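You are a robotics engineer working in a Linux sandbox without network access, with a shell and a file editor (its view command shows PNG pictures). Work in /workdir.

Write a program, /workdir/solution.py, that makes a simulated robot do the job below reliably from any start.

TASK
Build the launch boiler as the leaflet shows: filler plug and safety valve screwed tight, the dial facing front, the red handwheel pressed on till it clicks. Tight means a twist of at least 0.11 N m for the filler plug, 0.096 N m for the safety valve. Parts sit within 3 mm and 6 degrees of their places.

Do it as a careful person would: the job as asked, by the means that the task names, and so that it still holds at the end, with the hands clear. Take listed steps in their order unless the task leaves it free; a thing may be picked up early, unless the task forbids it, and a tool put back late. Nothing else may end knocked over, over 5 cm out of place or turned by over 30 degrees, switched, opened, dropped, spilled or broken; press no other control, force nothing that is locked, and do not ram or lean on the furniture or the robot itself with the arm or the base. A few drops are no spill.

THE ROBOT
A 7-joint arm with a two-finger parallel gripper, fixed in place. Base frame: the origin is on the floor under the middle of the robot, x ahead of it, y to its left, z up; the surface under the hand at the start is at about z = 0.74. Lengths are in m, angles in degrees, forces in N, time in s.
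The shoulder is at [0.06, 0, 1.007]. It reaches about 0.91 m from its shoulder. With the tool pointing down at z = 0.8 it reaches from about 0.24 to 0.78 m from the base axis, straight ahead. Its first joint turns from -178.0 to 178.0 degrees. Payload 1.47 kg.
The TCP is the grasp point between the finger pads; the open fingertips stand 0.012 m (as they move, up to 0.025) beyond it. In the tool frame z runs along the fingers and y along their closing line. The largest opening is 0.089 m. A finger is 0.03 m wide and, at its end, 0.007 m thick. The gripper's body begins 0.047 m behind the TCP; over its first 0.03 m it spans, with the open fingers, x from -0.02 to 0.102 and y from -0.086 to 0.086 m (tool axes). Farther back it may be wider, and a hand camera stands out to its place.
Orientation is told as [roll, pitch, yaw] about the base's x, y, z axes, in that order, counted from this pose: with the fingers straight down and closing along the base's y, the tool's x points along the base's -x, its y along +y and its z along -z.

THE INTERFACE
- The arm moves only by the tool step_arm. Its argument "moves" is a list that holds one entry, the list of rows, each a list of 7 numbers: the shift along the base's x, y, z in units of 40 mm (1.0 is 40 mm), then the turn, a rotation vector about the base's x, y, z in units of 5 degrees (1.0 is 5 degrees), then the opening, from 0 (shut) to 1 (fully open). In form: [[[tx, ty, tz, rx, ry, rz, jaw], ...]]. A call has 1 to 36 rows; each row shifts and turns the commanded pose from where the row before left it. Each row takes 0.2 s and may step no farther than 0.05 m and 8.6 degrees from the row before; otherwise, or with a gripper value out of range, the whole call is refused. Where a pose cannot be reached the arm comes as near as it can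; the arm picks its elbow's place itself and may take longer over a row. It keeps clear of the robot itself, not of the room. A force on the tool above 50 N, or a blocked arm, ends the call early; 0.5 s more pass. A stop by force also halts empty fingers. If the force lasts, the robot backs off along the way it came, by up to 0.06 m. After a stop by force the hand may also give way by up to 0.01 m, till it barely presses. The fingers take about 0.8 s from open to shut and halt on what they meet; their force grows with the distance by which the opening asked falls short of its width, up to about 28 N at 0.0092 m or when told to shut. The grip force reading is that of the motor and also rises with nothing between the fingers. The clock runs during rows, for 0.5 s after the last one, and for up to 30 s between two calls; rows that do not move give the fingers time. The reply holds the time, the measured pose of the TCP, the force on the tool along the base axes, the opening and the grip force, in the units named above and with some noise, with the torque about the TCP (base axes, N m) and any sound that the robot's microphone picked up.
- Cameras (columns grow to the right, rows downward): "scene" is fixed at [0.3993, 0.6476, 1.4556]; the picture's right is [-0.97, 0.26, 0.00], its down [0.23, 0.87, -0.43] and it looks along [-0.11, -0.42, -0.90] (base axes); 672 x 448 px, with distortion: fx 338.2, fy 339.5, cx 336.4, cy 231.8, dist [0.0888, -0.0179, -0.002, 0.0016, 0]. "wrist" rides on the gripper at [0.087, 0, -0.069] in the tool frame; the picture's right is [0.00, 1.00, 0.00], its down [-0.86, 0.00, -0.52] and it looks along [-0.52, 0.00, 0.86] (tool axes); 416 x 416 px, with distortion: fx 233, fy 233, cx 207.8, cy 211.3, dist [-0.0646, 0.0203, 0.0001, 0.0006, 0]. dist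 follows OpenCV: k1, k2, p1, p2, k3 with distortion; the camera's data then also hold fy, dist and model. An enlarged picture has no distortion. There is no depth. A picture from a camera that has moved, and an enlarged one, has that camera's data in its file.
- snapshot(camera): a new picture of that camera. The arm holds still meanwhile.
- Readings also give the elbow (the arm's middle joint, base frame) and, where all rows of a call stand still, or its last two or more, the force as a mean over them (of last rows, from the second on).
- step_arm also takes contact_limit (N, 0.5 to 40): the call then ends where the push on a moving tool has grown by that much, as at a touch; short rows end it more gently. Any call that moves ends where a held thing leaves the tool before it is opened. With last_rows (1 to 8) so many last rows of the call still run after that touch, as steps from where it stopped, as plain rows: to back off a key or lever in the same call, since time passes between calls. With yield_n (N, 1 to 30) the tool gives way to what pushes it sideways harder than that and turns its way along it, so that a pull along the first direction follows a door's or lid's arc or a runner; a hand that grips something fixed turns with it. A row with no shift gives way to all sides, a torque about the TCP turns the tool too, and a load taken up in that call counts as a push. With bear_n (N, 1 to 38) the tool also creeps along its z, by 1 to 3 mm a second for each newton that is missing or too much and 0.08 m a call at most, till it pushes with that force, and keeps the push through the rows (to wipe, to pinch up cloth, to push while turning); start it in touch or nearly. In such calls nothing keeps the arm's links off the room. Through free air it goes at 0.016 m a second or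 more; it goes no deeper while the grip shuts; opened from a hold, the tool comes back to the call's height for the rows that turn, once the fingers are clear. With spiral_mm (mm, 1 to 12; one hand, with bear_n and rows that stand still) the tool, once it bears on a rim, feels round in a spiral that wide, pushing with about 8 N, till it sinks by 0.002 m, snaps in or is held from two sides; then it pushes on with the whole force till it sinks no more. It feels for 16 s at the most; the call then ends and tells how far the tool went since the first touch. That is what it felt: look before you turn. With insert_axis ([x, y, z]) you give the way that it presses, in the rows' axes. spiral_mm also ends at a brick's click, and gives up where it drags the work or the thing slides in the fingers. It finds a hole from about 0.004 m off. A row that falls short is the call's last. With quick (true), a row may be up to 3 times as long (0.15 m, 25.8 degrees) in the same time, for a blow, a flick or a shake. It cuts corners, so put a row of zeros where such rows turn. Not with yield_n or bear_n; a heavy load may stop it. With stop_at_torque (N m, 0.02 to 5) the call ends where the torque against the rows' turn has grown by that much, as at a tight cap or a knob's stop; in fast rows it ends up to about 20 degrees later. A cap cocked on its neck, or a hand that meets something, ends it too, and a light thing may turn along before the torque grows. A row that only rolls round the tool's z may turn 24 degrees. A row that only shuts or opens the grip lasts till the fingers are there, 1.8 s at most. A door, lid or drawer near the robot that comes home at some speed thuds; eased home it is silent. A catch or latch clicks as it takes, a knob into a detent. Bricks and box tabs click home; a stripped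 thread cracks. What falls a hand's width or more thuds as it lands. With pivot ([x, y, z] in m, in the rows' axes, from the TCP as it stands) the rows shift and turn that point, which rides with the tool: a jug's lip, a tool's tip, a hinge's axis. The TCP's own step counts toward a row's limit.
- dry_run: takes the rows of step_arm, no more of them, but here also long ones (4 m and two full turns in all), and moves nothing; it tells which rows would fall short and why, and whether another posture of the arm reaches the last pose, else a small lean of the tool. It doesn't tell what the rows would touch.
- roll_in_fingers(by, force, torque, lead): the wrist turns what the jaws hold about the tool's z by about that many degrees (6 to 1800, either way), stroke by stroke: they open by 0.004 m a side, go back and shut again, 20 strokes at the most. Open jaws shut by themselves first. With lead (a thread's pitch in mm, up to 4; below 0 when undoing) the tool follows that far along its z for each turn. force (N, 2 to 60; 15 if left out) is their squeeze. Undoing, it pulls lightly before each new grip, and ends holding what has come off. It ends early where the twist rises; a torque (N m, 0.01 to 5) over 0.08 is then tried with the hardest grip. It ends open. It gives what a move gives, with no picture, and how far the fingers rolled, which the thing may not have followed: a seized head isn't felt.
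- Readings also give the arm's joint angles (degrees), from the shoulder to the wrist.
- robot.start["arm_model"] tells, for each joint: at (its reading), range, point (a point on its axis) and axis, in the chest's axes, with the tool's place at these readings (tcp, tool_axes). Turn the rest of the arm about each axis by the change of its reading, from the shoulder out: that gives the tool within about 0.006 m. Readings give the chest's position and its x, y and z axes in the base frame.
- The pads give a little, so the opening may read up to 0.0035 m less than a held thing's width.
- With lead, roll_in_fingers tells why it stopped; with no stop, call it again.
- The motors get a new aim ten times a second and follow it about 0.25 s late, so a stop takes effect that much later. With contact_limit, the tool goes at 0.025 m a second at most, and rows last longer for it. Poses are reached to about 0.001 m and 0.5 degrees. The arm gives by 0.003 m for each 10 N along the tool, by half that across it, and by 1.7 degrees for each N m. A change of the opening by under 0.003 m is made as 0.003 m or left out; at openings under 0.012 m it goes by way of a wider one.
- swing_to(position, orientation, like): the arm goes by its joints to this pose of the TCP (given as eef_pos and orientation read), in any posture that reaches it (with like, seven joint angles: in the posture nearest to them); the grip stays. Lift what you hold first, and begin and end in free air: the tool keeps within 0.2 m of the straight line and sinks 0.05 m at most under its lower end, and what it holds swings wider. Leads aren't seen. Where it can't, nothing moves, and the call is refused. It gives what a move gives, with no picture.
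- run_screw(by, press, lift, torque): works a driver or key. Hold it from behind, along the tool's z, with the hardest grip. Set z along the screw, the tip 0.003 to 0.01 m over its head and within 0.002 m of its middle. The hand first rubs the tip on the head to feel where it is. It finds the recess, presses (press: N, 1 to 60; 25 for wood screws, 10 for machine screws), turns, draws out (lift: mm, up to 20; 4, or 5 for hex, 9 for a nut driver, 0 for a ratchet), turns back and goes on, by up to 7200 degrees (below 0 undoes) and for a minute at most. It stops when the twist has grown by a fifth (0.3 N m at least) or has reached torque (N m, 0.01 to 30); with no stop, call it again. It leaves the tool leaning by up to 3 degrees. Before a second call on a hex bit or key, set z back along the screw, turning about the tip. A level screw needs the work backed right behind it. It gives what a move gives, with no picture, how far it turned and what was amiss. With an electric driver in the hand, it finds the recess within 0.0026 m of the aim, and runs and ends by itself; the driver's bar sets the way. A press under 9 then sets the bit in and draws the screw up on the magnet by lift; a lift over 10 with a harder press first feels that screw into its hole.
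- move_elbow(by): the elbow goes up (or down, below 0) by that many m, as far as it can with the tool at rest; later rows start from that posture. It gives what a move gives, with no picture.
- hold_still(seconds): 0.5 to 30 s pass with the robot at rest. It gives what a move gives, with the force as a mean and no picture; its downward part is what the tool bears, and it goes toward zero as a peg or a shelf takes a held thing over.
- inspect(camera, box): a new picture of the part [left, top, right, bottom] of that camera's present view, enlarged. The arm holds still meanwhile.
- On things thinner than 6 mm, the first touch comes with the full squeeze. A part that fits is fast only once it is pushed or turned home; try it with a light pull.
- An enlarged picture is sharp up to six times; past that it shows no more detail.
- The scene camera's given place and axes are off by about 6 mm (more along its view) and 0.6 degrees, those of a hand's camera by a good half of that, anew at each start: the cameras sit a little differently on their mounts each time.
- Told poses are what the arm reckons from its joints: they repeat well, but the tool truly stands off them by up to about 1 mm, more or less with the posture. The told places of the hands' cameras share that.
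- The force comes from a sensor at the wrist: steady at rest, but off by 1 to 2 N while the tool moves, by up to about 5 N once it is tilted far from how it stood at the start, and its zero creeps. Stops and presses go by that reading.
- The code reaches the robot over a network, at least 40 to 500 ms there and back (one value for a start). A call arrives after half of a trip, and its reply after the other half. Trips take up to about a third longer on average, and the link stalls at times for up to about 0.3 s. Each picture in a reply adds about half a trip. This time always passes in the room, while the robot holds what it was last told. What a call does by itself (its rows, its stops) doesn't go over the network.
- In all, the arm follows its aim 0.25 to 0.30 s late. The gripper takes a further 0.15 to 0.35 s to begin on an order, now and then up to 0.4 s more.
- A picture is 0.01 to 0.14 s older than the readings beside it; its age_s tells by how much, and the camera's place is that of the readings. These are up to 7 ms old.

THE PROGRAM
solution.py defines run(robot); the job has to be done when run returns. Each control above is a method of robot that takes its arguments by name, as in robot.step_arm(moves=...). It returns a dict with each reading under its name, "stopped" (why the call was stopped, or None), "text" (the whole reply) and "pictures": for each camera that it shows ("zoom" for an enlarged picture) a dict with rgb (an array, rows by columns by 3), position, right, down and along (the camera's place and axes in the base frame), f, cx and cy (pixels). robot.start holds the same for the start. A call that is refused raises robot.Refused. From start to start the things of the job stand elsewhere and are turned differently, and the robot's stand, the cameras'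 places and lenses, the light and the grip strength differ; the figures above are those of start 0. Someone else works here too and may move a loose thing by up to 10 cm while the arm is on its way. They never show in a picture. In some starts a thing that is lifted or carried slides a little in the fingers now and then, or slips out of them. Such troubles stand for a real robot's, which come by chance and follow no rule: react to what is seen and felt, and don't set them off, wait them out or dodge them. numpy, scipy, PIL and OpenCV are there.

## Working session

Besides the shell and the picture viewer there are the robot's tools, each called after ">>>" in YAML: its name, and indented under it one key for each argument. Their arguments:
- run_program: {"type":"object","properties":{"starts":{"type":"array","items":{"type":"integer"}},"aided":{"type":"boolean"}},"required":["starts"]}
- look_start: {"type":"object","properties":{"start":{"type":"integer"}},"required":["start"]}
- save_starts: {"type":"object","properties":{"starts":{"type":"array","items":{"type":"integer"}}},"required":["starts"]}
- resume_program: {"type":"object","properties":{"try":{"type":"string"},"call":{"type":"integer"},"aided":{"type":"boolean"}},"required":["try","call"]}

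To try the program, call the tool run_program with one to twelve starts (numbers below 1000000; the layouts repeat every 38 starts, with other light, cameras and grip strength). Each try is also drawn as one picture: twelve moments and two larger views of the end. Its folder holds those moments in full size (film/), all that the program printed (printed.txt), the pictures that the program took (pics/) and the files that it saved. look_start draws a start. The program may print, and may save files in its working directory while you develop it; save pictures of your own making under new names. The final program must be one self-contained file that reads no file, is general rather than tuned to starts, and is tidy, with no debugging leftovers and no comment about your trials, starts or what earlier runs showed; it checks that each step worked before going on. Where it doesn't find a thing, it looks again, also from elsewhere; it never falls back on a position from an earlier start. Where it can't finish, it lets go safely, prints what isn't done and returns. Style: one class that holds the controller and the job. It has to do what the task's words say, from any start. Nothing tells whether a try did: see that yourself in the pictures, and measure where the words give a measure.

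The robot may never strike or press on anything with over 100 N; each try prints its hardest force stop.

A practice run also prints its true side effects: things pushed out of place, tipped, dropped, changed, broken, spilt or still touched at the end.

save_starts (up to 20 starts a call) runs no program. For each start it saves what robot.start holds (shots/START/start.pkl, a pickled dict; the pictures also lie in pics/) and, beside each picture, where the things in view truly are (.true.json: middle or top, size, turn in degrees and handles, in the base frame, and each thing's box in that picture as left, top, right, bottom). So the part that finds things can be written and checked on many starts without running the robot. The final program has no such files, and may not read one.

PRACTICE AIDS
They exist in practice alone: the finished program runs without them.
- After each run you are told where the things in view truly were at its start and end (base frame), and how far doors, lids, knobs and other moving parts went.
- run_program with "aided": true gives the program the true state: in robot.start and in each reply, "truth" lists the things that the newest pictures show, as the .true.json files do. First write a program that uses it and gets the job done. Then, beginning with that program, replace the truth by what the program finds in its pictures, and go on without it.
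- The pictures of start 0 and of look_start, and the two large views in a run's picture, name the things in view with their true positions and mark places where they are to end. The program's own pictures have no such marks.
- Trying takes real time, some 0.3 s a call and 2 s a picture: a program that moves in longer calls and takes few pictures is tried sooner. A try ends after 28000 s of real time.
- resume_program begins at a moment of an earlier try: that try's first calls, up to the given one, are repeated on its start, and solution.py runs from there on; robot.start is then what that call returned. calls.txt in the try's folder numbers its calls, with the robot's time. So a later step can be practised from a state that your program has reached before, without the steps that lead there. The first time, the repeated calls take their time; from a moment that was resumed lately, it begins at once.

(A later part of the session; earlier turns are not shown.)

>>> run_program:
  starts: [190,191,192,193,194,195,196,197,198,199,200,201]

```text
start 190: the program ran to its end; ended at 4389 s after 2522 calls; force stops 0; side effects: none; picture: runs/026_start190/film.png
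truly, at the start (base frame, m): spirit burner middle [0.067, 0.491, 0.764], turned 10.0 degrees; ceramic wick middle [-0.01, 0.638, 0.748], turned -92.0 degrees; black boiler saddle middle [0.253, 0.642, 0.781], turned -45.0 degrees; pierced side shield middle [0.092, 0.601, 0.777], turned -45.0 degrees; ceramic wick middle [0.036, 0.62, 0.76], turned -162.0 degrees; black boiler saddle middle [0.212, 0.683, 0.781], turned -45.0 degrees; pierced side shield middle [0.129, 0.638, 0.777], turned -45.0 degrees; copper boiler barrel middle [0.265, 0.367, 0.793], turned -45.0 degrees; brass steam dome middle [0.566, 0.159, 0.773], turned 4.0 degrees; pressure dial middle [0.532, 0.274, 0.778], turned -45.0 degrees; black funnel middle [0.667, 0.398, 0.753], turned 127.0 degrees; copper funnel top middle [0.467, 0.512, 0.762], turned -167.0 degrees; oil separator middle [0.015, 0.739, 0.758], turned 42.0 degrees; black separator top middle [0.467, 0.231, 0.765], turned 128.0 degrees; copper exhaust bend middle [0.429, 0.175, 0.777], turned -45.0 degrees; filler plug middle [0.488, 0.318, 0.765], turned -45.0 degrees
truly, at the end (base frame, m): spirit burner middle [0.336, 0.502, 0.776], turned -45.0 degrees; ceramic wick middle [0.319, 0.519, 0.79], turned 84.0 degrees; black boiler saddle middle [0.381, 0.458, 0.793], turned -45.0 degrees; pierced side shield middle [0.315, 0.48, 0.789], turned 135.0 degrees; ceramic wick middle [0.353, 0.485, 0.79], turned -67.0 degrees; black boiler saddle middle [0.293, 0.546, 0.793], turned -45.0 degrees; pierced side shield middle [0.358, 0.524, 0.789], turned 135.0 degrees; copper boiler barrel middle [0.347, 0.491, 0.835], turned -45.0 degrees; brass steam dome middle [0.37, 0.468, 0.879], turned 100.0 degrees; pressure dial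 middle [0.278, 0.559, 0.881], turned -45.0 degrees; black funnel middle [0.4, 0.438, 0.898], turned -160.0 degrees; copper funnel top middle [0.4, 0.438, 0.94], turned 173.0 degrees; oil separator middle [0.447, 0.392, 0.795], turned 66.0 degrees; black separator top middle [0.448, 0.392, 0.832], turned 36.0 degrees; copper exhaust bend middle [0.434, 0.405, 0.861], turned 136.0 degrees; filler plug middle [0.307, 0.531, 0.868], turned 103.0 degrees
the barrel slipped out of the fingers x4; there is no grip for the barrel; the barrel has turned in the fingers; the barrel was not found x5; the valve slipped out of the fingers; the arm did not get there: no clear way; stopped in row 10: the held thing left the tool; the commanded pose is now the measured one; the separator slipped out of the fingers; the bend slipped out of the fingers; the boiler is built 2522

start 191: the program ran to its end; ended at 2970 s after 1341 calls; force stops 0; side effects: none; picture: runs/026_start191/film.png
truly, at the start (base frame, m): spirit burner middle [0.291, 0.315, 0.764], turned -167.0 degrees; ceramic wick middle [0.399, 0.124, 0.76], turned -135.0 degrees; black boiler saddle middle [0.533, 0.175, 0.781], turned -90.0 degrees; pierced side shield middle [0.39, 0.26, 0.777], turned -90.0 degrees; ceramic wick middle [0.276, 0.239, 0.746], turned 91.0 degrees; black boiler saddle middle [0.533, 0.233, 0.781], turned -90.0 degrees; pierced side shield middle [0.442, 0.26, 0.777], turned -90.0 degrees; copper boiler barrel middle [0.347, -0.027, 0.793], turned -90.0 degrees; brass steam dome middle [0.388, -0.352, 0.773], turned 54.0 degrees; pressure dial middle [0.47, -0.283, 0.778], turned -90.0 degrees; black funnel middle [0.587, -0.209, 0.792], turned 37.0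 degrees; copper funnel top middle [0.581, -0.148, 0.762], turned -84.0 degrees; oil separator middle [0.327, 0.138, 0.783], turned 125.0 degrees; black separator top middle [0.586, -0.058, 0.765], turned -59.0 degrees; copper exhaust bend middle [0.327, -0.28, 0.777], turned -90.0 degrees; filler plug middle [0.47, -0.22, 0.765], turned -90.0 degrees
truly, at the end (base frame, m): spirit burner middle [0.493, 0.017, 0.776], turned 90.0 degrees; black boiler saddle middle [0.493, -0.045, 0.793], turned 90.0 degrees; pierced side shield middle [0.462, 0.017, 0.789], turned -90.0 degrees; black boiler saddle middle [0.493, 0.079, 0.793], turned -90.0 degrees; copper boiler barrel middle [0.493, 0.003, 0.835], turned -90.0 degrees; brass steam dome middle [0.493, -0.029, 0.879], turned 46.0 degrees; pressure dial middle [0.492, 0.099, 0.881], turned -90.0 degrees; black funnel middle [0.493, -0.072, 0.898], turned 143.0 degrees; copper funnel top middle [0.492, -0.072, 0.94], turned 3.0 degrees; oil separator middle [0.493, -0.139, 0.795], turned 36.0 degrees; black separator top middle [0.493, -0.138, 0.832], turned 54.0 degrees; copper exhaust bend middle [0.493, -0.119, 0.861], turned -90.0 degrees; filler plug middle [0.492, 0.06, 0.868], turned -7.0 degrees; safety valve middle [0.493, 0.014, 0.873], turned -28.0 degrees; red handwheel middle [0.493, -0.029, 0.896], turned 24.0 degrees; grey boiler bedplate middle [0.493, -0.025, 0.763], turned -90.0 degrees
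the saddle 1 slipped out of the fingers; the plug slipped out of the fingers; the boiler is built 1341

start 192: the program ran to its end; ended at 2150 s after 1172 calls; force stops 0; side effects: none; picture: runs/026_start192/film.png
truly, at the start (base frame, m): spirit burner middle [0.12, 0.479, 0.76], turned 150.0 degrees; black boiler saddle middle [0.324, 0.642, 0.781], turned -45.0 degrees; pierced side shield middle [0.163, 0.601, 0.777], turned -45.0 degrees; ceramic wick middle [0.274, 0.595, 0.76], turned 35.0 degrees; black boiler saddle middle [0.283, 0.683, 0.781], turned -45.0 degrees; pierced side shield middle [0.199, 0.638, 0.777], turned -45.0 degrees; copper boiler barrel middle [0.335, 0.367, 0.793], turned -45.0 degrees; brass steam dome middle [0.79, 0.337, 0.754], turned 120.0 degrees; pressure dial middle [0.603, 0.274, 0.778], turned -45.0 degrees; black funnel middle [0.53, 0.204, 0.792], turned 81.0 degrees; copper funnel top middle [0.598, 0.358, 0.762], turned 155.0 degrees; oil separator middle [0.262, 0.757, 0.783], turned -49.0 degrees; black separator top middle [0.45, 0.23, 0.765], turned 179.0 degrees; copper exhaust bend middle [0.5, 0.175, 0.777], turned -45.0 degrees; filler plug middle [0.559, 0.318, 0.765], turned -45.0 degrees; safety valve middle [0.509, 0.269, 0.77], turned -45.0 degrees
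truly, at the end (base frame, m): spirit burner middle [0.407, 0.502, 0.776], turned 135.0 degrees; ceramic wick middle [0.424, 0.485, 0.79], turned -174.0 degrees; black boiler saddle middle [0.451, 0.459, 0.793], turned -45.0 degrees; pierced side shield middle [0.385, 0.48, 0.789], turned 135.0 degrees; ceramic wick middle [0.39, 0.519, 0.79], turned 21.0 degrees; black boiler saddle middle [0.363, 0.546, 0.793], turned -45.0 degrees; copper boiler barrel middle [0.418, 0.492, 0.835], turned -45.0 degrees; brass steam dome middle [0.441, 0.47, 0.879], turned -86.0 degrees; pressure dial middle [0.35, 0.56, 0.881], turned -45.0 degrees; black funnel middle [0.472, 0.439, 0.898], turned 128.0 degrees; copper funnel top middle [0.472, 0.44, 0.94], turned -164.0 degrees; oil separator middle [0.518, 0.392, 0.795], turned 54.0 degrees; black separator top middle [0.517, 0.393, 0.832], turned -139.0 degrees; copper exhaust bend middle [0.504, 0.407, 0.861], turned -47.0 degrees; filler plug middle [0.378, 0.532, 0.868], turned 170.0 degrees; safety valve middle [0.41, 0.5, 0.873], turned 133.0 degrees
the boiler is built 1172

start 193: the program ran to its end; ended at 2161 s after 1098 calls; force stops 0; side effects: none; picture: runs/026_start193/film.png
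truly, at the start (base frame, m): spirit burner middle [0.053, 0.493, 0.764], turned -135.0 degrees; ceramic wick middle [0.051, 0.55, 0.76], turned -178.0 degrees; black boiler saddle middle [0.289, 0.607, 0.781], turned -45.0 degrees; pierced side shield middle [0.127, 0.566, 0.777], turned -45.0 degrees; ceramic wick middle [0.221, 0.681, 0.76], turned -88.0 degrees; black boiler saddle middle [0.247, 0.648, 0.781], turned -45.0 degrees; pierced side shield middle [0.164, 0.602, 0.777], turned -45.0 degrees; copper boiler barrel middle [0.3, 0.332, 0.793], turned -45.0 degrees; brass steam dome middle [0.607, 0.051, 0.755], turned 45.0 degrees; pressure dial middle [0.544, 0.238, 0.778], turned -170.0 degrees; black funnel middle [0.434, 0.264, 0.792], turned -164.0 degrees; copper funnel top middle [0.684, 0.376, 0.75], turned 144.0 degrees; oil separator middle [0.173, 0.724, 0.783], turned -121.0 degrees; black separator top middle [0.403, 0.204, 0.765], turned 135.0 degrees; copper exhaust bend middle [0.465, 0.139, 0.777], turned -45.0 degrees; filler plug middle [0.523, 0.283, 0.765], turned -45.0 degrees
truly, at the end (base frame, m): spirit burner middle [0.372, 0.466, 0.776], turned 135.0 degrees; black boiler saddle middle [0.416, 0.423, 0.793], turned -45.0 degrees; pierced side shield middle [0.35, 0.445, 0.789], turned 135.0 degrees; black boiler saddle middle [0.328, 0.51, 0.793], turned -45.0 degrees; pierced side shield middle [0.394, 0.489, 0.789], turned -45.0 degrees; copper boiler barrel middle [0.382, 0.456, 0.835], turned -45.0 degrees; brass steam dome middle [0.405, 0.433, 0.879], turned -67.0 degrees; pressure dial middle [0.314, 0.524, 0.881], turned -45.0 degrees; black funnel middle [0.436, 0.402, 0.898], turned 46.0 degrees; copper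 funnel top middle [0.436, 0.402, 0.94], turned 108.0 degrees; oil separator middle [0.482, 0.356, 0.795], turned -92.0 degrees; black separator top middle [0.482, 0.356, 0.832], turned -120.0 degrees; copper exhaust bend middle [0.469, 0.369, 0.861], turned -45.0 degrees; filler plug middle [0.343, 0.496, 0.868], turned 120.0 degrees; safety valve middle [0.375, 0.463, 0.873], turned 9.0 degrees; red handwheel middle [0.405, 0.433, 0.896], turned -109.0 degrees
the boiler is built 1098

start 194: the program ran to its end; ended at 3015 s after 1305 calls; force stops 0; side effects: none; picture: runs/026_start194/film.png
truly, at the start (base frame, m): spirit burner middle [0.25, 0.39, 0.764], turned -31.0 degrees; ceramic wick middle [0.301, 0.336, 0.76], turned 132.0 degrees; black boiler saddle middle [0.43, 0.536, 0.781], turned -45.0 degrees; pierced side shield middle [0.269, 0.495, 0.777], turned -45.0 degrees; ceramic wick middle [0.372, 0.395, 0.76], turned -34.0 degrees; black boiler saddle middle [0.389, 0.577, 0.781], turned -45.0 degrees; pierced side shield middle [0.305, 0.532, 0.777], turned -45.0 degrees; copper boiler barrel middle [0.442, 0.261, 0.793], turned -45.0 degrees; brass steam dome middle [0.851, 0.097, 0.754], turned 42.0 degrees; pressure dial middle [0.709, 0.168, 0.778], turned -45.0 degrees; black funnel middle [0.628, 0.429, 0.792], turned -168.0 degrees; copper funnel top middle [0.71, 0.384, 0.752], turned 130.0 degrees; oil separator middle [0.361, 0.638, 0.783], turned 82.0 degrees; black separator top middle [0.783, 0.261, 0.765], turned 114.0 degrees; copper exhaust bend middle [0.606, 0.069, 0.777], turned -45.0 degrees; filler plug middle [0.665, 0.212, 0.765], turned -45.0 degrees
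truly, at the end (base frame, m): spirit burner middle [0.513, 0.396, 0.776], turned 135.0 degrees; black boiler saddle middle [0.557, 0.352, 0.793], turned -45.0 degrees; pierced side shield middle [0.491, 0.374, 0.789], turned 135.0 degrees; black boiler saddle middle [0.469, 0.439, 0.793], turned -45.0 degrees; pierced side shield middle [0.535, 0.418, 0.789], turned -45.0 degrees; copper boiler barrel middle [0.524, 0.385, 0.835], turned -45.0 degrees; brass steam dome middle [0.547, 0.362, 0.879], turned 162.0 degrees; pressure dial middle [0.455, 0.453, 0.881], turned -45.0 degrees; black funnel middle [0.578, 0.332, 0.898], turned -164.0 degrees; copper funnel top middle [0.577, 0.332, 0.94], turned -177.0 degrees; oil separator middle [0.624, 0.285, 0.795], turned 103.0 degrees; black separator top middle [0.624, 0.285, 0.832], turned 129.0 degrees; copper exhaust bend middle [0.61, 0.299, 0.861], turned -46.0 degrees; filler plug middle [0.484, 0.425, 0.868], turned 131.0 degrees; safety valve middle [0.516, 0.393, 0.873], turned -161.0 degrees; red handwheel middle [0.547, 0.362, 0.896], turned -164.0 degrees
the shield 1 did not go in; the boiler is built 1305

start 195: the program ran to its end; ended at 2734 s after 1468 calls; force stops 0; side effects: none; picture: runs/026_start195/film.png
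truly, at the start (base frame, m): spirit burner middle [0.063, 0.645, 0.76], turned -114.0 degrees; ceramic wick middle [0.313, 0.764, 0.748], turned 75.0 degrees; black boiler saddle middle [0.324, 0.642, 0.781], turned -45.0 degrees; pierced side shield middle [0.163, 0.601, 0.777], turned -45.0 degrees; ceramic wick middle [0.126, 0.542, 0.76], turned -134.0 degrees; black boiler saddle middle [0.283, 0.683, 0.781], turned -45.0 degrees; pierced side shield middle [0.199, 0.638, 0.777], turned -45.0 degrees; copper boiler barrel middle [0.335, 0.367, 0.793], turned -45.0 degrees; brass steam dome middle [0.564, 0.22, 0.773], turned 125.0 degrees; pressure dial middle [0.603, 0.274, 0.778], turned -45.0 degrees; black funnel middle [0.618, 0.362, 0.792], turned -90.0 degrees; copper funnel top middle [0.715, 0.415, 0.75], turned -5.0 degrees; oil separator middle [0.205, 0.75, 0.783], turned -74.0 degrees; black separator top middle [0.585, 0.491, 0.759], turned -124.0 degrees; copper exhaust bend middle [0.5, 0.175, 0.777], turned -45.0 degrees; filler plug middle [0.526, 0.299, 0.763], turned 120.0 degrees
truly, at the end (base frame, m): spirit burner middle [0.407, 0.501, 0.776], turned 135.0 degrees; ceramic wick middle [0.424, 0.484, 0.79], turned 155.0 degrees; black boiler saddle middle [0.451, 0.458, 0.793], turned -45.0 degrees; pierced side shield middle [0.386, 0.48, 0.789], turned -45.0 degrees; black boiler saddle middle [0.363, 0.546, 0.793], turned -45.0 degrees; pierced side shield middle [0.429, 0.524, 0.789], turned -45.0 degrees; copper boiler barrel middle [0.418, 0.491, 0.835], turned -45.0 degrees; brass steam dome middle [0.441, 0.468, 0.879], turned -109.0 degrees; pressure dial middle [0.349, 0.559, 0.881], turned -45.0 degrees; black funnel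 middle [0.472, 0.438, 0.898], turned 86.0 degrees; copper funnel top middle [0.472, 0.438, 0.94], turned -55.0 degrees; oil separator middle [0.518, 0.391, 0.795], turned -64.0 degrees; black separator top middle [0.518, 0.391, 0.832], turned -22.0 degrees; copper exhaust bend middle [0.504, 0.405, 0.861], turned 134.0 degrees; filler plug middle [0.378, 0.531, 0.868], turned -10.0 degrees; safety valve middle [0.41, 0.499, 0.874], turned 21.0 degrees
the burner slipped out of the fingers x2; the fingers missed the plug; the plug slipped out of the fingers; stopped in row 14: the held thing left the tool; the commanded pose is now the measured one; the funnel top slipped out of the fingers; the boiler is built 1468

start 196: the program ran to its end; ended at 3004 s after 1358 calls; force stops 0; side effects: none; picture: runs/026_start196/film.png
truly, at the start (base frame, m): spirit burner middle [0.217, 0.38, 0.764], turned -151.0 degrees; ceramic wick middle [0.234, 0.326, 0.76], turned -92.0 degrees; black boiler saddle middle [0.324, 0.501, 0.781], turned -45.0 degrees; pierced side shield middle [0.163, 0.46, 0.777], turned -45.0 degrees; ceramic wick middle [0.126, 0.335, 0.746], turned -42.0 degrees; black boiler saddle middle [0.283, 0.542, 0.781], turned -45.0 degrees; pierced side shield middle [0.199, 0.496, 0.777], turned -45.0 degrees; copper boiler barrel middle [0.335, 0.226, 0.793], turned -45.0 degrees; brass steam dome middle [0.658, -0.036, 0.755], turned -130.0 degrees; pressure dial middle [0.603, 0.132, 0.778], turned -45.0 degrees; black funnel middle [0.671, 0.233, 0.792], turned 47.0 degrees; copper funnel top middle [0.614, 0.199, 0.762], turned 0.0 degrees; oil separator middle [0.206, 0.597, 0.783], turned -14.0 degrees; black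 separator top middle [0.556, 0.08, 0.765], turned -45.0 degrees; copper exhaust bend middle [0.5, 0.033, 0.777], turned -45.0 degrees; filler plug middle [0.559, 0.177, 0.765], turned -45.0 degrees
truly, at the end (base frame, m): spirit burner middle [0.407, 0.361, 0.776], turned 135.0 degrees; black boiler saddle middle [0.451, 0.317, 0.793], turned -45.0 degrees; pierced side shield middle [0.385, 0.339, 0.789], turned 135.0 degrees; black boiler saddle middle [0.363, 0.405, 0.793], turned -45.0 degrees; pierced side shield middle [0.429, 0.383, 0.789], turned 135.0 degrees; copper boiler barrel middle [0.417, 0.351, 0.835], turned -45.0 degrees; brass steam dome middle [0.44, 0.328, 0.879], turned -152.0 degrees; pressure dial middle [0.349, 0.419, 0.881], turned -44.0 degrees; black funnel middle [0.471, 0.298, 0.898], turned -110.0 degrees; copper funnel top middle [0.471, 0.298, 0.94], turned -45.0 degrees; oil separator middle [0.518, 0.251, 0.795], turned 137.0 degrees; black separator top middle [0.518, 0.251, 0.832], turned -110.0 degrees; copper exhaust bend middle [0.504, 0.265, 0.861], turned 135.0 degrees; filler plug middle [0.377, 0.39, 0.868], turned 180.0 degrees; safety valve middle [0.41, 0.358, 0.873], turned 135.0 degrees; red handwheel middle [0.44, 0.328, 0.896], turned -70.0 degrees
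the dome slipped out of the fingers; the boiler is built 1358

start 197: the program ran to its end; ended at 2236 s after 1213 calls; force stops 0; side effects: none; picture: runs/026_start197/film.png
truly, at the start (base frame, m): spirit burner middle [0.309, 0.279, 0.764], turned 163.0 degrees; ceramic wick middle [0.334, 0.172, 0.76], turned -55.0 degrees; black boiler saddle middle [0.533, 0.225, 0.781], turned -90.0 degrees; pierced side shield middle [0.39, 0.31, 0.777], turned -90.0 degrees; ceramic wick middle [0.612, 0.349, 0.748], turned 89.0 degrees; black boiler saddle middle [0.533, 0.283, 0.781], turned -90.0 degrees; pierced side shield middle [0.442, 0.31, 0.777], turned -90.0 degrees; copper boiler barrel middle [0.347, 0.023, 0.793], turned -90.0 degrees; brass steam dome middle [0.375, -0.262, 0.773], turned 146.0 degrees; pressure dial middle [0.47, -0.233, 0.778], turned -90.0 degrees; black funnel middle [0.557, -0.157, 0.792], turned -40.0 degrees; copper funnel top middle [0.587, -0.225, 0.762], turned -61.0 degrees; oil separator middle [0.56, 0.443, 0.759], turned 164.0 degrees; black separator top middle [0.315, -0.155, 0.765], turned 137.0 degrees; copper exhaust bend middle [0.327, -0.23, 0.777], turned -90.0 degrees; filler plug middle [0.501, -0.147, 0.763], turned -51.0 degrees
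truly, at the end (base frame, m): spirit burner middle [0.493, 0.067, 0.776], turned -90.0 degrees; ceramic wick middle [0.493, 0.091, 0.79], turned -34.0 degrees; black boiler saddle middle [0.494, 0.005, 0.793], turned -90.0 degrees; pierced side shield middle [0.462, 0.067, 0.789], turned 90.0 degrees; ceramic wick middle [0.493, 0.043, 0.79], turned 179.0 degrees; black boiler saddle middle [0.493, 0.129, 0.793], turned -90.0 degrees; copper boiler barrel middle [0.494, 0.052, 0.835], turned -90.0 degrees; brass steam dome middle [0.494, 0.02, 0.879], turned -131.0 degrees; pressure dial middle [0.493, 0.148, 0.881], turned -89.0 degrees; black funnel middle [0.494, -0.024, 0.898], turned -171.0 degrees; copper funnel top middle [0.495, -0.024, 0.94], turned 120.0 degrees; oil separator middle [0.494, -0.089, 0.795], turned 83.0 degrees; black separator top middle [0.494, -0.089, 0.832], turned -159.0 degrees; copper exhaust bend middle [0.494, -0.07, 0.861], turned 89.0 degrees; filler plug middle [0.493, 0.109, 0.868], turned -138.0 degrees; safety valve middle [0.493, 0.063, 0.873], turned 93.0 degrees
the fingers missed the plug; the fingers met something on the way to the plug; the boiler is built 1213

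start 198: the program ran to its end; ended at 2169 s after 1112 calls; force stops 0; side effects: none; picture: runs/026_start198/film.png
truly, at the start (base frame, m): spirit burner middle [0.092, 0.518, 0.764], turned -66.0 degrees; ceramic wick middle [0.177, 0.456, 0.76], turned 145.0 degrees; black boiler saddle middle [0.324, 0.571, 0.781], turned -45.0 degrees; pierced side shield middle [0.163, 0.53, 0.777], turned -45.0 degrees; ceramic wick middle [0.14, 0.42, 0.76], turned 7.0 degrees; black boiler saddle middle [0.283, 0.612, 0.781], turned -45.0 degrees; pierced side shield middle [0.199, 0.567, 0.777], turned -45.0 degrees; copper boiler barrel middle [0.335, 0.297, 0.793], turned -45.0 degrees; brass steam dome middle [0.568, 0.108, 0.773], turned -73.0 degrees; pressure dial middle [0.603, 0.203, 0.778], turned -45.0 degrees; black funnel middle [0.635, 0.415, 0.753], turned 147.0 degrees; copper funnel top middle [0.474, 0.513, 0.762], turned 52.0 degrees; oil separator middle [0.281, 0.513, 0.783], turned -155.0 degrees; black separator top middle [0.446, 0.176, 0.765], turned -51.0 degrees; copper exhaust bend middle [0.5, 0.104, 0.777], turned -45.0 degrees; filler plug middle [0.561, 0.286, 0.763], turned 177.0 degrees
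truly, at the end (base frame, m): spirit burner middle [0.407, 0.431, 0.776], turned 135.0 degrees; black boiler saddle middle [0.451, 0.387, 0.793], turned -45.0 degrees; pierced side shield middle [0.385, 0.41, 0.789], turned 135.0 degrees; black boiler saddle middle [0.363, 0.475, 0.793], turned -45.0 degrees; pierced side shield middle [0.429, 0.454, 0.789], turned 135.0 degrees; copper boiler barrel middle [0.417, 0.421, 0.835], turned -45.0 degrees; brass steam dome middle [0.44, 0.398, 0.879], turned 72.0 degrees; pressure dial middle [0.349, 0.49, 0.881], turned -45.0 degrees; black funnel middle [0.47, 0.368, 0.898], turned -40.0 degrees; copper funnel top middle [0.47, 0.368, 0.94], turned 128.0 degrees; oil separator middle [0.518, 0.321, 0.795], turned -162.0 degrees; black separator top middle [0.517, 0.321, 0.832], turned -76.0 degrees; copper exhaust bend middle [0.504, 0.334, 0.861], turned -45.0 degrees; filler plug middle [0.377, 0.461, 0.868], turned 41.0 degrees; safety valve middle [0.409, 0.428, 0.873], turned 135.0 degrees; red handwheel middle [0.44, 0.398, 0.896], turned -91.0 degrees
the boiler is built 1112

start 199: the program ran to its end; ended at 2388 s after 1147 calls; force stops 0; side effects: none; picture: runs/026_start199/film.png
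truly, at the start (base frame, m): spirit burner middle [0.12, 0.525, 0.764], turned -2.0 degrees; ceramic wick middle [0.352, 0.443, 0.76], turned -155.0 degrees; black boiler saddle middle [0.359, 0.607, 0.781], turned -45.0 degrees; pierced side shield middle [0.198, 0.566, 0.777], turned -45.0 degrees; ceramic wick middle [0.295, 0.532, 0.76], turned 180.0 degrees; black boiler saddle middle [0.318, 0.648, 0.781], turned -45.0 degrees; pierced side shield middle [0.235, 0.602, 0.777], turned -45.0 degrees; copper boiler barrel middle [0.371, 0.332, 0.793], turned -45.0 degrees; brass steam dome middle [0.632, 0.185, 0.773], turned -29.0 degrees; pressure dial middle [0.639, 0.238, 0.778], turned -45.0 degrees; black funnel middle [0.515, 0.602, 0.759], turned -39.0 degrees; copper funnel top middle [0.515, 0.257, 0.762], turned 135.0 degrees; oil separator middle [0.264, 0.497, 0.783], turned -19.0 degrees; black separator top middle [0.673, 0.386, 0.765], turned -179.0 degrees; copper exhaust bend middle [0.535, 0.139, 0.777], turned -45.0 degrees; filler plug middle [0.594, 0.283, 0.765], turned -45.0 degrees
truly, at the end (base frame, m): spirit burner middle [0.443, 0.466, 0.776], turned -45.0 degrees; black boiler saddle middle [0.486, 0.422, 0.793], turned -45.0 degrees; pierced side shield middle [0.42, 0.445, 0.789], turned -45.0 degrees; black boiler saddle middle [0.398, 0.51, 0.793], turned -45.0 degrees; pierced side shield middle [0.464, 0.489, 0.789], turned 135.0 degrees; copper boiler barrel middle [0.452, 0.456, 0.835], turned -45.0 degrees; brass steam dome middle [0.476, 0.433, 0.879], turned 49.0 degrees; pressure dial middle [0.384, 0.524, 0.881], turned -45.0 degrees; black funnel middle [0.506, 0.403, 0.898], turned -32.0 degrees; copper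 funnel top middle [0.506, 0.403, 0.94], turned -177.0 degrees; oil separator middle [0.553, 0.356, 0.795], turned -146.0 degrees; black separator top middle [0.553, 0.356, 0.832], turned 148.0 degrees; copper exhaust bend middle [0.539, 0.369, 0.861], turned -45.0 degrees; filler plug middle [0.412, 0.496, 0.868], turned 135.0 degrees; safety valve middle [0.445, 0.463, 0.873], turned -160.0 degrees; red handwheel middle [0.476, 0.433, 0.896], turned 146.0 degrees
the boiler is built 1147

start 200: the program ran to its end; ended at 2948 s after 1407 calls; force stops 0; side effects: none; picture: runs/026_start200/film.png
truly, at the start (base frame, m): spirit burner middle [0.091, 0.377, 0.762], turned 101.0 degrees; ceramic wick middle [0.257, 0.209, 0.748], turned 175.0 degrees; black boiler saddle middle [0.359, 0.465, 0.781], turned -45.0 degrees; pierced side shield middle [0.198, 0.424, 0.777], turned -45.0 degrees; ceramic wick middle [0.256, 0.475, 0.76], turned 71.0 degrees; black boiler saddle middle [0.318, 0.506, 0.781], turned -45.0 degrees; pierced side shield middle [0.235, 0.461, 0.777], turned -45.0 degrees; copper boiler barrel middle [0.371, 0.191, 0.793], turned -45.0 degrees; brass steam dome middle [0.633, -0.036, 0.773], turned -177.0 degrees; pressure dial middle [0.639, 0.097, 0.778], turned -45.0 degrees; black funnel middle [0.535, 0.375, 0.792], turned 94.0 degrees; copper funnel top middle [0.361, 0.1, 0.751], turned 179.0 degrees; oil separator middle [0.251, 0.59, 0.783], turned 53.0 degrees; black separator top middle [0.457, 0.004, 0.759], turned 120.0 degrees; copper exhaust bend middle [0.535, -0.002, 0.777], turned -45.0 degrees; filler plug middle [0.561, 0.159, 0.763], turned 57.0 degrees
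truly, at the end (base frame, m): spirit burner middle [0.443, 0.325, 0.776], turned 135.0 degrees; black boiler saddle middle [0.487, 0.281, 0.793], turned -45.0 degrees; pierced side shield middle [0.421, 0.303, 0.789], turned 135.0 degrees; black boiler saddle middle [0.399, 0.369, 0.793], turned -45.0 degrees; pierced side shield middle [0.464, 0.347, 0.789], turned 135.0 degrees; copper boiler barrel middle [0.453, 0.315, 0.835], turned -45.0 degrees; brass steam dome middle [0.476, 0.292, 0.879], turned 2.0 degrees; pressure dial middle [0.385, 0.382, 0.881], turned -45.0 degrees; black funnel middle [0.507, 0.261, 0.898], turned -180.0 degrees; copper funnel top middle [0.507, 0.261, 0.94], turned 43.0 degrees; oil separator middle [0.553, 0.215, 0.795], turned 44.0 degrees; black separator top middle [0.553, 0.215, 0.832], turned 42.0 degrees; copper exhaust bend middle [0.54, 0.228, 0.861], turned 134.0 degrees; filler plug middle [0.413, 0.354, 0.868], turned -86.0 degrees; safety valve middle [0.446, 0.322, 0.873], turned 78.0 degrees; red handwheel middle [0.476, 0.292, 0.896], turned -13.0 degrees
the burner slipped out of the fingers; the saddle 2 slipped out of the fingers x2; the fingers missed the plug; the wheel is no longer there; the separator slipped out of the fingers; the boiler is built 1407

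start 201: the program ran to its end; ended at 2273 s after 1145 calls; force stops 0; side effects: none; picture: runs/026_start201/film.png
truly, at the start (base frame, m): spirit burner middle [0.056, 0.501, 0.764], turned 12.0 degrees; ceramic wick middle [0.264, 0.49, 0.76], turned 40.0 degrees; black boiler saddle middle [0.324, 0.571, 0.781], turned -45.0 degrees; pierced side shield middle [0.163, 0.53, 0.777], turned -45.0 degrees; ceramic wick middle [0.187, 0.613, 0.76], turned -122.0 degrees; black boiler saddle middle [0.283, 0.612, 0.781], turned -45.0 degrees; pierced side shield middle [0.199, 0.567, 0.777], turned -45.0 degrees; copper boiler barrel middle [0.335, 0.297, 0.793], turned -45.0 degrees; brass steam dome middle [0.742, 0.189, 0.773], turned -100.0 degrees; pressure dial middle [0.603, 0.203, 0.778], turned -45.0 degrees; black funnel middle [0.69, 0.376, 0.753], turned -45.0 degrees; copper funnel top middle [0.591, 0.281, 0.762], turned 112.0 degrees; oil separator middle [0.223, 0.448, 0.783], turned 106.0 degrees; black separator top middle [0.448, 0.146, 0.765], turned -110.0 degrees; copper exhaust bend middle [0.5, 0.104, 0.777], turned -45.0 degrees; filler plug middle [0.559, 0.247, 0.765], turned -45.0 degrees
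truly, at the end (base frame, m): spirit burner middle [0.407, 0.431, 0.776], turned -45.0 degrees; black boiler saddle middle [0.451, 0.387, 0.793], turned -45.0 degrees; pierced side shield middle [0.385, 0.41, 0.789], turned -45.0 degrees; black boiler saddle middle [0.363, 0.475, 0.793], turned -45.0 degrees; pierced side shield middle [0.429, 0.453, 0.789], turned 135.0 degrees; copper boiler barrel middle [0.417, 0.421, 0.835], turned -45.0 degrees; brass steam dome middle [0.44, 0.398, 0.879], turned -16.0 degrees; pressure dial middle [0.348, 0.489, 0.881], turned -45.0 degrees; black funnel middle [0.47, 0.368, 0.898], turned 38.0 degrees; copper funnel top middle [0.47, 0.368, 0.94], turned 52.0 degrees; oil separator middle [0.517, 0.321, 0.795], turned 28.0 degrees; black separator top middle [0.517, 0.321, 0.832], turned 118.0 degrees; copper exhaust bend middle [0.503, 0.334, 0.861], turned 135.0 degrees; filler plug middle [0.377, 0.461, 0.868], turned -60.0 degrees; safety valve middle [0.409, 0.429, 0.873], turned -165.0 degrees; red handwheel middle [0.44, 0.398, 0.896], turned -135.0 degrees
the boiler is built 1145
```

```bash
cd /workdir; cut -c1-175 runs/026_start190/log.txt | grep -v '] lower' | grep -v '] assembly' | awk '/done shield 2/{f=1} /done barrel/{f=0} f' | grep -v '] sits' | head -90
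```

```text
[441 759s p84] == done shield 2 cpu 117 rss 269
[448 778s p86] off by [-0.86  0.78 -1.03  0.   -0.   -0.  ]
[451 780s p87] located barrel (30.9 -145.4 32.4 | 0.6 -82.4 -0.0) s0.55 i0.82 o0.01 moved 1.0
[451 780s p87] plan barrel final cost 1.3 pitch 0 w54 open 67/67 tip [13.8  0.  -6. ] lean 1 0
[455 795s p88] hover (30.8 -145.9 33.6 | 0.7 -65.4 -0.0) s0.56 last 0.62
[461 807s p88] grip w54.0 of 54.0 28.1 [-0.6 -0.9 -0.8] [0.1 0.4]
[465 812s p88] stopped: stopped in row 5: the held thing left the tool; the commanded pose is now the measured one [ 0.3 -0.5 -0.7]
the barrel slipped out of the fingers
[518 894s p102] found barrel (31.4 -145.6 33.3 | 169.5 88.9 0.1) s0.53 i0.66 o0.02
[526 918s p105] located barrel (32.8 -145.3 31.5 | 174.8 88.2 -0.0) s0.46 i0.71 o0.02 moved 2.4
there is no grip for the barrel
[535 958s p108] located barrel (32.3 -145.9 32.5 | 168.5 90.3 -0.0) s0.51 i0.68 o0.01 moved 1.2
[535 958s p108] plan barrel via cost 7.4 pitch -172 w54 open 67/67 tip [7.8 4.3 4.3] lean 34 65
[539 973s p109] hover (32.0 -146.4 33.8 | 168.4 91.8 0.2) s0.44 last 0.37
[544 984s p109] grip w54.0 of 54.0 28.1 [ 1.   1.7 -0.1] [ 0.1 -0. ]
[549 997s p109] off by [-1.14 -1.16 -0.08 -0.   -0.    0.  ]
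[552 1000s p110] in hand s0.47 (-0.2 -0.0 2.3 | 0.0 0.1 0.2)
[579 1049s p113] located barrel (-252.8 -171.8 27.1 | 134.9 -92.6 -2.5) s0.43 i0.76 o0.00 moved 31.7
[579 1049s p113] plan barrel via cost 3.7 pitch 172 w54 open 67/67 tip [13.6 -3.7  1.5] lean 24 43
[583 1063s p114] hover (-252.6 -171.8 27.0 | 135.4 -92.6 -2.5) s0.41 last 0.37
[586 1070s p114] stopped: stopped in row 7: the force on the tool changed by as much as was asked; the commanded pose now lies on the row's line, as far along as the tool got 
[589 1074s p114] grip w55.2 of 54.0 28.1 [ 1.6 -1.2  7.3] [-0.2  0.2]
[594 1083s p115] in hand s0.19 (0.0 0.0 -0.0 | 0.0 -0.0 -0.0)
the barrel has turned in the fingers
[595 1087s p115] stopped: stopped in row 3: the force on the tool changed by as much as was asked; the commanded pose now lies on the row's line, as far along as the tool got 
[639 1155s p118] located barrel (-249.5 -174.3 71.8 | 68.2 -92.2 -2.3) s0.13 i0.22 o0.12 moved 1.3
the barrel was not found
[806 1364s p151] found barrel (-235.2 -182.1 26.8 | 39.8 -61.3 30.8) s0.51 i0.71 o0.00
[813 1396s p153] off by [-0.28  0.84  1.8   0.   -0.01  0.  ]
[816 1398s p154] located barrel (-234.3 -181.7 26.3 | 38.7 -60.9 30.5) s0.57 i0.75 o0.00 moved 1.1
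[816 1398s p154] plan barrel final cost 5.3 pitch -15 w54 open 67/67 tip [28.9  0.  -2.8] lean 41 15
[820 1410s p155] hover (-234.4 -182.2 27.0 | 39.0 -60.7 30.7) s0.56 last 0.59
[828 1425s p155] grip w54.0 of 54.0 28.1 [ 1.7 -1.4 -1.9] [ 0.1 -0. ]
[832 1431s p155] stopped: stopped in row 10: the held thing left the tool; the commanded pose is now the measured one [ 2.1 -1.9 -2.2]
the barrel slipped out of the fingers
[866 1479s p168] found barrel (-224.0 -24.2 33.9 | 143.3 85.3 -1.8) s0.50 i0.76 o0.01
[874 1504s p171] located barrel (-223.4 -24.6 33.3 | 139.2 85.2 -2.0) s0.50 i0.80 o0.01 moved 0.7
[874 1504s p171] plan barrel via cost 4.7 pitch 158 w54 open 67/67 tip [11.3  0.8  0.3] lean 33 47
[879 1530s p172] hover (-223.5 -24.7 34.2 | 138.7 85.6 -1.8) s0.51 last 0.59
[884 1541s p172] grip w53.6 of 54.0 27.9 [-0.8  0.2 -0.4] [ 0.4 -0.3]
[889 1547s p172] stopped: stopped in row 4: the held thing left the tool; the commanded pose is now the measured one [-1.4  0.2 -0.2]
the barrel slipped out of the fingers
[926 1593s p185] found barrel (-225.5 -8.5 29.4 | 121.6 81.8 -8.0) s0.51 i0.79 o0.01
[934 1616s p188] located barrel (-224.7 -8.5 27.7 | 121.7 81.9 -8.2) s0.51 i0.80 o0.00 moved 2.1
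[934 1616s p188] plan barrel via cost 4.4 pitch 158 w54 open 67/67 tip [14.1  1.8  0.8] lean 24 47
[938 1628s p189] hover (-224.6 -9.0 28.4 | 122.6 82.0 -8.0) s0.50 last 0.55
[946 1643s p189] grip w53.6 of 54.0 27.4 [-1.  -0.8 -0.4] [0.2 0.4]
[951 1649s p189] stopped: stopped in row 4: the held thing left the tool; the commanded pose is now the measured one [-0.4 -0.4 -0.8]
the barrel slipped out of the fingers
the barrel was not found
the barrel was not found
[1158 1919s p238] off by [ 1.47  0.1   0.93 -0.   -0.   -0.01]
the barrel was not found
[1235 2025s p255] off by [-0.75  0.12  1.44  0.01  0.   -0.01]
the barrel was not found
[1296 2115s p268] off by [1.28 0.11 0.84 0.   0.   0.  ]
[1332 2150s p277] found barrel (-226.3 3.5 29.5 | 118.3 85.2 -4.7) s0.53 i0.82 o0.01
[1339 2172s p280] located barrel (-226.3 2.9 29.5 | 119.8 85.2 -4.8) s0.57 i0.84 o0.00 moved 0.7
[1339 2172s p280] plan barrel via cost 3.1 pitch 165 w54 open 67/67 tip [13.4  3.9  1.6] lean 17 45
[1344 2196s p281] hover (-226.7 3.1 29.9 | 119.3 85.2 -4.8) s0.59 last 0.64
[1350 2207s p281] grip w53.6 of 54.0 28.0 [-0.1 -0.1 -0.4] [-0.2  0. ]
[1356 2217s p282] in hand s0.68 (-0.0 -0.2 -0.2 | 0.1 -0.1 0.1)
[1382 2262s p285] located barrel (-232.9 -165.0 35.6 | 68.8 174.8 85.1) s0.13 i0.41 o0.28 moved 1.2
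[1391 2284s p286] off by [-1.34 -0.44  0.67  0.    0.    0.  ]
[1400 2289s p288] found barrel (-254.7 -168.5 28.9 | 114.1 175.3 86.4) s0.55 i0.76 o0.00
[1408 2310s p291] located barrel (-254.8 -167.5 25.5 | 113.6 174.7 86.1) s0.56 i0.82 o0.01 moved 3.4
[1408 2310s p291] plan barrel via cost 4.1 pitch 165 w54 open 67/67 tip [13.4  3.9  1.6] lean 12 45
[1413 2331s p292] hover (-255.0 -167.7 26.0 | 113.6 174.8 86.1) s0.49 last 0.36
[1421 2346s p292] grip w53.6 of 54.0 28.4 [-1.   0.   0.3] [-0.1  0.4]
[1426 2360s p292] off by [ 1.47 -0.18  0.7  -0.   -0.   -0.  ]
[1428 2361s p293] pitch? s0.67 vs 0.36 (0.2 0.0 6.5 | -0.3 6.0 0.0)
[1428 2361s p293] in hand s0.67 (0.2 0.0 6.5 | -0.3 6.0 0.0)
[1454 2416s p295] off by [ 1.16 -0.19 -1.8  -0.01  0.   -0.  ]
[1457 2419s p296] located barrel (-257.3 -137.7 27.0 | 36.2 -9.5 -98.6) s0.59 i0.77 o0.01 moved 15.7
[1457 2419s p296] plan barrel final cost 2.8 pitch -8 w54 open 67/67 tip [15.4  0.  -5. ] lean 37 8
[1461 2433s p297] hover (-257.6 -138.0 27.3 | 36.4 -9.6 -98.6) s0.59 last 0.63
[1469 2447s p297] grip w54.0 of 54.0 28.4 [ 0.  -0.5 -0.5] [ 0.1 -1. ]
[1475 2458s p298] in hand s0.61 (0.1 -0.2 0.5 | 0.3 0.0 0.1)
[1510 2506s p299] seated (0.7 -0.1 2.2 | 0.3 -0.9 -0.0) [-0.1 -0.9  6.7]
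```

```bash
cd /workdir && for s in 195 197 200; do echo == $s; cut -c1-175 runs/026_start$s/log.txt | grep -v '] lower' | grep -v '] assembly' | awk '/done barrel/{f=1} /done plug/{f=0} f' | grep -v '] sits' | head -24; done; echo == 194;  cut -c1-175 runs/026_start194/log.txt | grep -v '] lower' | awk '/done saddle 2/{f=1} /done shield 1/{f=0} f'
```

```text
== 195
[618 1119s p111] == done barrel cpu 167 rss 287
[625 1137s p113] off by [ 0.48 -0.13 -1.65  0.    0.   -0.  ]
[628 1139s p114] located plug (230.0 -48.5 11.2 | 90.6 -104.9 -15.9) s0.91 i0.93 o0.02 moved 0.8
[628 1139s p114] plan plug via cost 1.7 pitch 90 w22 open 35/35 tip [ 2.  8. 11.] lean 1 0
[633 1180s p115] hover (229.7 -48.6 11.6 | 90.1 -104.7 -14.9) s0.91 last 0.90
[641 1193s p115] grip w15.2 of 22.0 16.1 [0.6 0.1 3. ] [-0.2  1.2]
the fingers missed the plug
[652 1214s p118] located plug (230.5 -47.4 11.8 | 90.5 -105.0 -103.9) s0.92 i0.94 o0.02 moved 1.4
[652 1214s p118] plan plug via cost 9.7 pitch 75 w22 open 35/35 tip [-2.1  0.  10.4] lean 21 63
[656 1236s p119] hover (230.5 -47.3 12.1 | 90.7 -105.0 -104.1) s0.93 last 0.99
[661 1245s p119] grip w22.0 of 22.0 27.6 [0.8 0.  0.3] [ 0.2 -0.4]
[667 1260s p120] in hand s0.97 (0.3 0.2 -0.1 | -0.0 -0.0 -0.0)
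[695 1304s p123] located plug (-129.8 -140.1 0.5 | 1.4 39.9 44.6) s0.94 i0.95 o0.13 moved 2.2
[695 1304s p123] plan plug final cost 1.4 pitch 0 w22 open 35/35 tip [0. 0. 9.] lean 1 0
[699 1312s p124] hover (-129.2 -140.1 0.8 | 1.6 47.3 44.6) s0.87 last 0.99
[706 1323s p124] grip w22.0 of 22.0 27.2 [1.2 0.6 0.1] [0.1 0.1]
[708 1326s p124] stopped: stopped in row 3: the held thing left the tool; the commanded pose is now the measured one [1.  0.3 0. ]
the plug slipped out of the fingers
[758 1386s p146] found plug (-128.1 -142.2 11.0 | 89.4 -47.8 42.2) s0.76 i0.76 o0.11
[766 1408s p149] located plug (-127.7 -142.8 11.6 | 89.9 -47.9 42.1) s0.90 i0.87 o0.16 moved 0.8
[766 1408s p149] plan plug final cost 5.6 pitch 82 w22 open 35/35 tip [-6.4 -0.  24.3] lean 7 83
[770 1424s p150] hover (-127.6 -143.1 12.0 | 89.8 -48.0 42.0) s0.89 last 0.91
[778 1436s p150] grip w21.6 of 22.0 27.8 [0.8 0.3 0.4] [-0.1  0.5]
[783 1446s p151] in hand s0.89 (0.0 0.3 -0.1 | 0.1 0.0 0.0)
== 197
[551 883s p113] == done barrel cpu 140 rss 301
[559 896s p116] located plug (221.2 -0.1 11.3 | 88.5 130.1 41.9) s0.90 i0.73 o0.07 moved 1.1
[559 896s p116] plan plug via cost 1.5 pitch 90 w22 open 35/35 tip [ 4. -0. 11.] lean 2 0
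[564 927s p117] hover (221.1 -0.1 11.5 | 89.7 129.3 39.7) s0.87 last 0.92
[569 936s p117] grip w15.1 of 22.0 16.6 [-0.4 -0.3 -0.3] [-0.2  0. ]
the fingers missed the plug
[581 955s p120] located plug (221.5 -0.6 10.4 | 88.8 130.0 41.5) s0.88 i0.74 o0.06 moved 1.1
[581 955s p120] plan plug via cost 2.5 pitch 82 w22 open 35/35 tip [-4.2  0.   0.4] lean 6 8
[585 980s p121] hover (221.9 -0.8 11.2 | 89.9 129.5 39.6) s0.90 last 0.98
[588 985s p121] stopped: stopped in row 6: the force on the tool changed by as much as was asked; the commanded pose now lies on the row's line, as far along as the tool got [
[589 987s p121] stopped: stopped in row 4: the force on the tool changed by as much as was asked; the commanded pose now lies on the row's line, as far along as the tool got [
the fingers met something on the way to the plug
[599 1009s p124] located plug (221.4 -0.7 10.7 | 89.0 129.9 -10.3) s0.90 i0.74 o0.06 moved 0.9
[599 1009s p124] plan plug via cost 2.7 pitch 90 w22 open 35/35 tip [-6.  0.  5.] lean 1 0
[604 1048s p125] hover (221.4 -0.4 10.9 | 89.1 129.8 -8.8) s0.90 last 0.94
[610 1058s p125] grip w21.6 of 22.0 27.7 [-0.4 -0.5 -0.5] [-0.5 -0.1]
[615 1067s p126] in hand s0.94 (-0.1 0.1 0.2 | 0.0 0.0 0.0)
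[640 1114s p128] off by [ 0.07 -1.86  0.27 -0.   -0.   -0.  ]
[643 1116s p129] located plug (349.8 63.5 11.0 | 89.7 -90.1 110.9) s0.89 i0.89 o0.06 moved 2.0
[643 1116s p129] plan plug final cost 5.7 pitch 75 w22 open 35/35 tip [-5.6 -0.  19.8] lean 15 75
[647 1132s p130] hover (350.2 62.9 11.6 | 89.8 -90.2 117.8) s0.91 last 0.92
[653 1141s p130] grip w21.6 of 22.0 27.2 [-0.3 -0.1 -0.4] [-0.3 -0.3]
[659 1154s p131] in hand s0.86 (-0.0 -0.3 -0.1 | -0.1 -0.0 0.0)
[673 1172s p132] seated (0.3 0.5 -0.4 | -0.2 0.0 -0.3) [-1.1  0.7  6.2]
== 200
[708 1412s p134] == done barrel cpu 198 rss 331
[715 1430s p136] off by [ 0.48  1.7   0.02 -0.    0.    0.  ]
[718 1433s p137] located plug (211.7 -30.2 11.1 | 90.0 -168.1 101.9) s0.89 i0.89 o0.02 moved 0.9
[718 1433s p137] plan plug via cost 1.7 pitch 90 w22 open 35/35 tip [ 5. -0. 11.] lean 0 0
[722 1471s p138] hover (212.0 -30.2 11.3 | 90.0 -168.2 101.8) s0.90 last 0.91
[727 1481s p138] grip w15.2 of 22.0 16.6 [ 0.5  0.4 -0.4] [-0.  -0.4]
the fingers missed the plug
[738 1504s p141] located plug (213.4 -29.8 11.3 | 90.1 -168.6 -161.8) s0.92 i0.92 o0.03 moved 1.5
[738 1504s p141] plan plug final cost 10.2 pitch 60 w22 open 35/35 tip [2.6 0.  5.6] lean 33 60
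[742 1528s p142] hover (213.4 -29.9 11.3 | 90.3 -168.6 -165.4) s0.89 last 0.79
[750 1542s p142] grip w22.0 of 22.0 28.2 [ 0.6  0.6 -0.2] [0.2 0.3]
[756 1555s p143] in hand s0.99 (-0.2 0.0 0.1 | 0.0 0.0 0.0)
[770 1578s p144] seated (-0.0 0.4 -1.2 | -0.1 0.1 0.0) [-0.7 -0.7  5.3]
[776 1590s p144] off by [ 0.44  1.09 -0.98  0.01 -0.   -0.01]
[791 1688s p147] roll (-0.2 -1.0 2.4 | -1.0 0.7 119.5) 62.9 the twist at the wrist rose to the torque asked for 1070.0 
== 194
[337 732s p65] == done saddle 2 cpu 99 rss 265
[344 757s p67] off by [-1.31 -0.28  0.81 -0.    0.    0.  ]
[347 760s p68] located shield 1 (-243.8 -50.8 0.7 | 0.5 97.5 -0.0) s0.85 i0.92 o0.28 moved 1.3
[347 760s p68] plan shield 1 final cost 0.8 pitch 0 w4 open 17/17 tip [ 0.  0. 25.] lean 1 0
[351 773s p69] hover (-243.9 -50.7 0.9 | 0.0 151.0 0.0) s0.84 last 0.99
[359 790s p69] grip w4.0 of 4.0 25.5 [-0.3  0.6 -0.3] [0.7 0.4]
[365 806s p70] in hand s0.98 (-0.0 -0.3 3.0 | -0.1 0.0 0.1)
[366 806s p71] assembly [-0.7 -0.2  0. ] yaw -0.03 bedplate [-0. -0.  0.] s0.82 n406
[370 812s p72] in hand s0.98 (-0.0 0.0 -0.1 | 0.1 0.0 0.1)
[371 812s p73] assembly [ 0.   0.1 -0.1] yaw -0.01 bedplate [-0.  0. -0.] s0.77 n429
[385 839s p73] STUCK (0.2 -0.6 -3.4 | -0.4 -0.1 -0.2) [-0.1 -0.3  4.6]
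[390 846s p74] in hand s0.98 (-0.0 0.1 -0.0 | 0.0 0.0 -0.1)
[391 846s p75] assembly [-0.1  0.1  0.1] yaw -0.02 bedplate [-0. -0.  0.] s0.80 n431
[405 874s p75] STUCK (0.2 -0.4 -3.6 | 0.1 -0.1 -0.1) [0.7 0.3 4. ]
[410 880s p76] in hand s0.98 (-0.0 -0.1 -0.0 | 0.1 0.0 0.1)
[411 880s p77] assembly [-0.2 -0.1 -0.1] yaw -0.01 bedplate [-0. -0. -0.] s0.81 n415
[424 907s p77] STUCK (-0.1 -1.0 -3.4 | -0.3 -0.1 -0.2) [-0.5 -0.5  4.4]
[429 913s p78] in hand s0.99 (-0.0 -0.0 -0.1 | 0.1 0.0 0.0)
[430 913s p79] assembly [ 0.2 -0.   0.1] yaw -0.01 bedplate [0. 0. 0.] s0.78 n423
[446 944s p79] STUCK (0.1 -1.3 -3.5 | -0.2 -0.1 -0.3) [-0.9 -0.2  3.5]
the shield 1 did not go in
[452 961s p80] in hand s0.96 (0.0 0.1 -0.1 | -0.1 0.0 -0.1)
[482 1026s p83] located shield 1 (-244.5 -50.3 0.7 | 0.1 88.1 0.1) s0.80 i0.90 o0.28 moved 3.6
[482 1026s p83] plan shield 1 final cost 0.9 pitch 8 w4 open 17/17 tip [-2.5  0.  28.7] lean 7 7
[486 1036s p84] hover (-244.5 -50.5 0.8 | 0.0 73.6 0.1) s0.83 last 0.95
[494 1053s p84] grip w4.0 of 4.0 25.7 [-0.2  1.3  0.1] [ 0.1 -0.1]
[498 1064s p84] off by [ 0.75 -1.09  1.92  0.    0.    0.01]
[501 1067s p85] in hand s0.97 (-0.0 -0.3 -0.1 | 0.0 0.0 0.3)
[502 1067s p86] assembly [ 0.3 -1.1 -0.1] yaw -0.00 bedplate [ 0. -0. -0.] s0.82 n485
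[513 1089s p86] seated (0.0 0.8 0.8 | -0.0 -0.4 0.1) [-1.4  0.5  4.5]
[522 1111s p87] assembly [0.1 1.  0.2] yaw 0.06 bedplate [-0.  0.  0.] s0.75 n478
[523 1111s p88] sits shield 1 s0.92 n359 best 0.92 (0.1 -0.0 -0.4 | -0.0 0.2 0.5)
```

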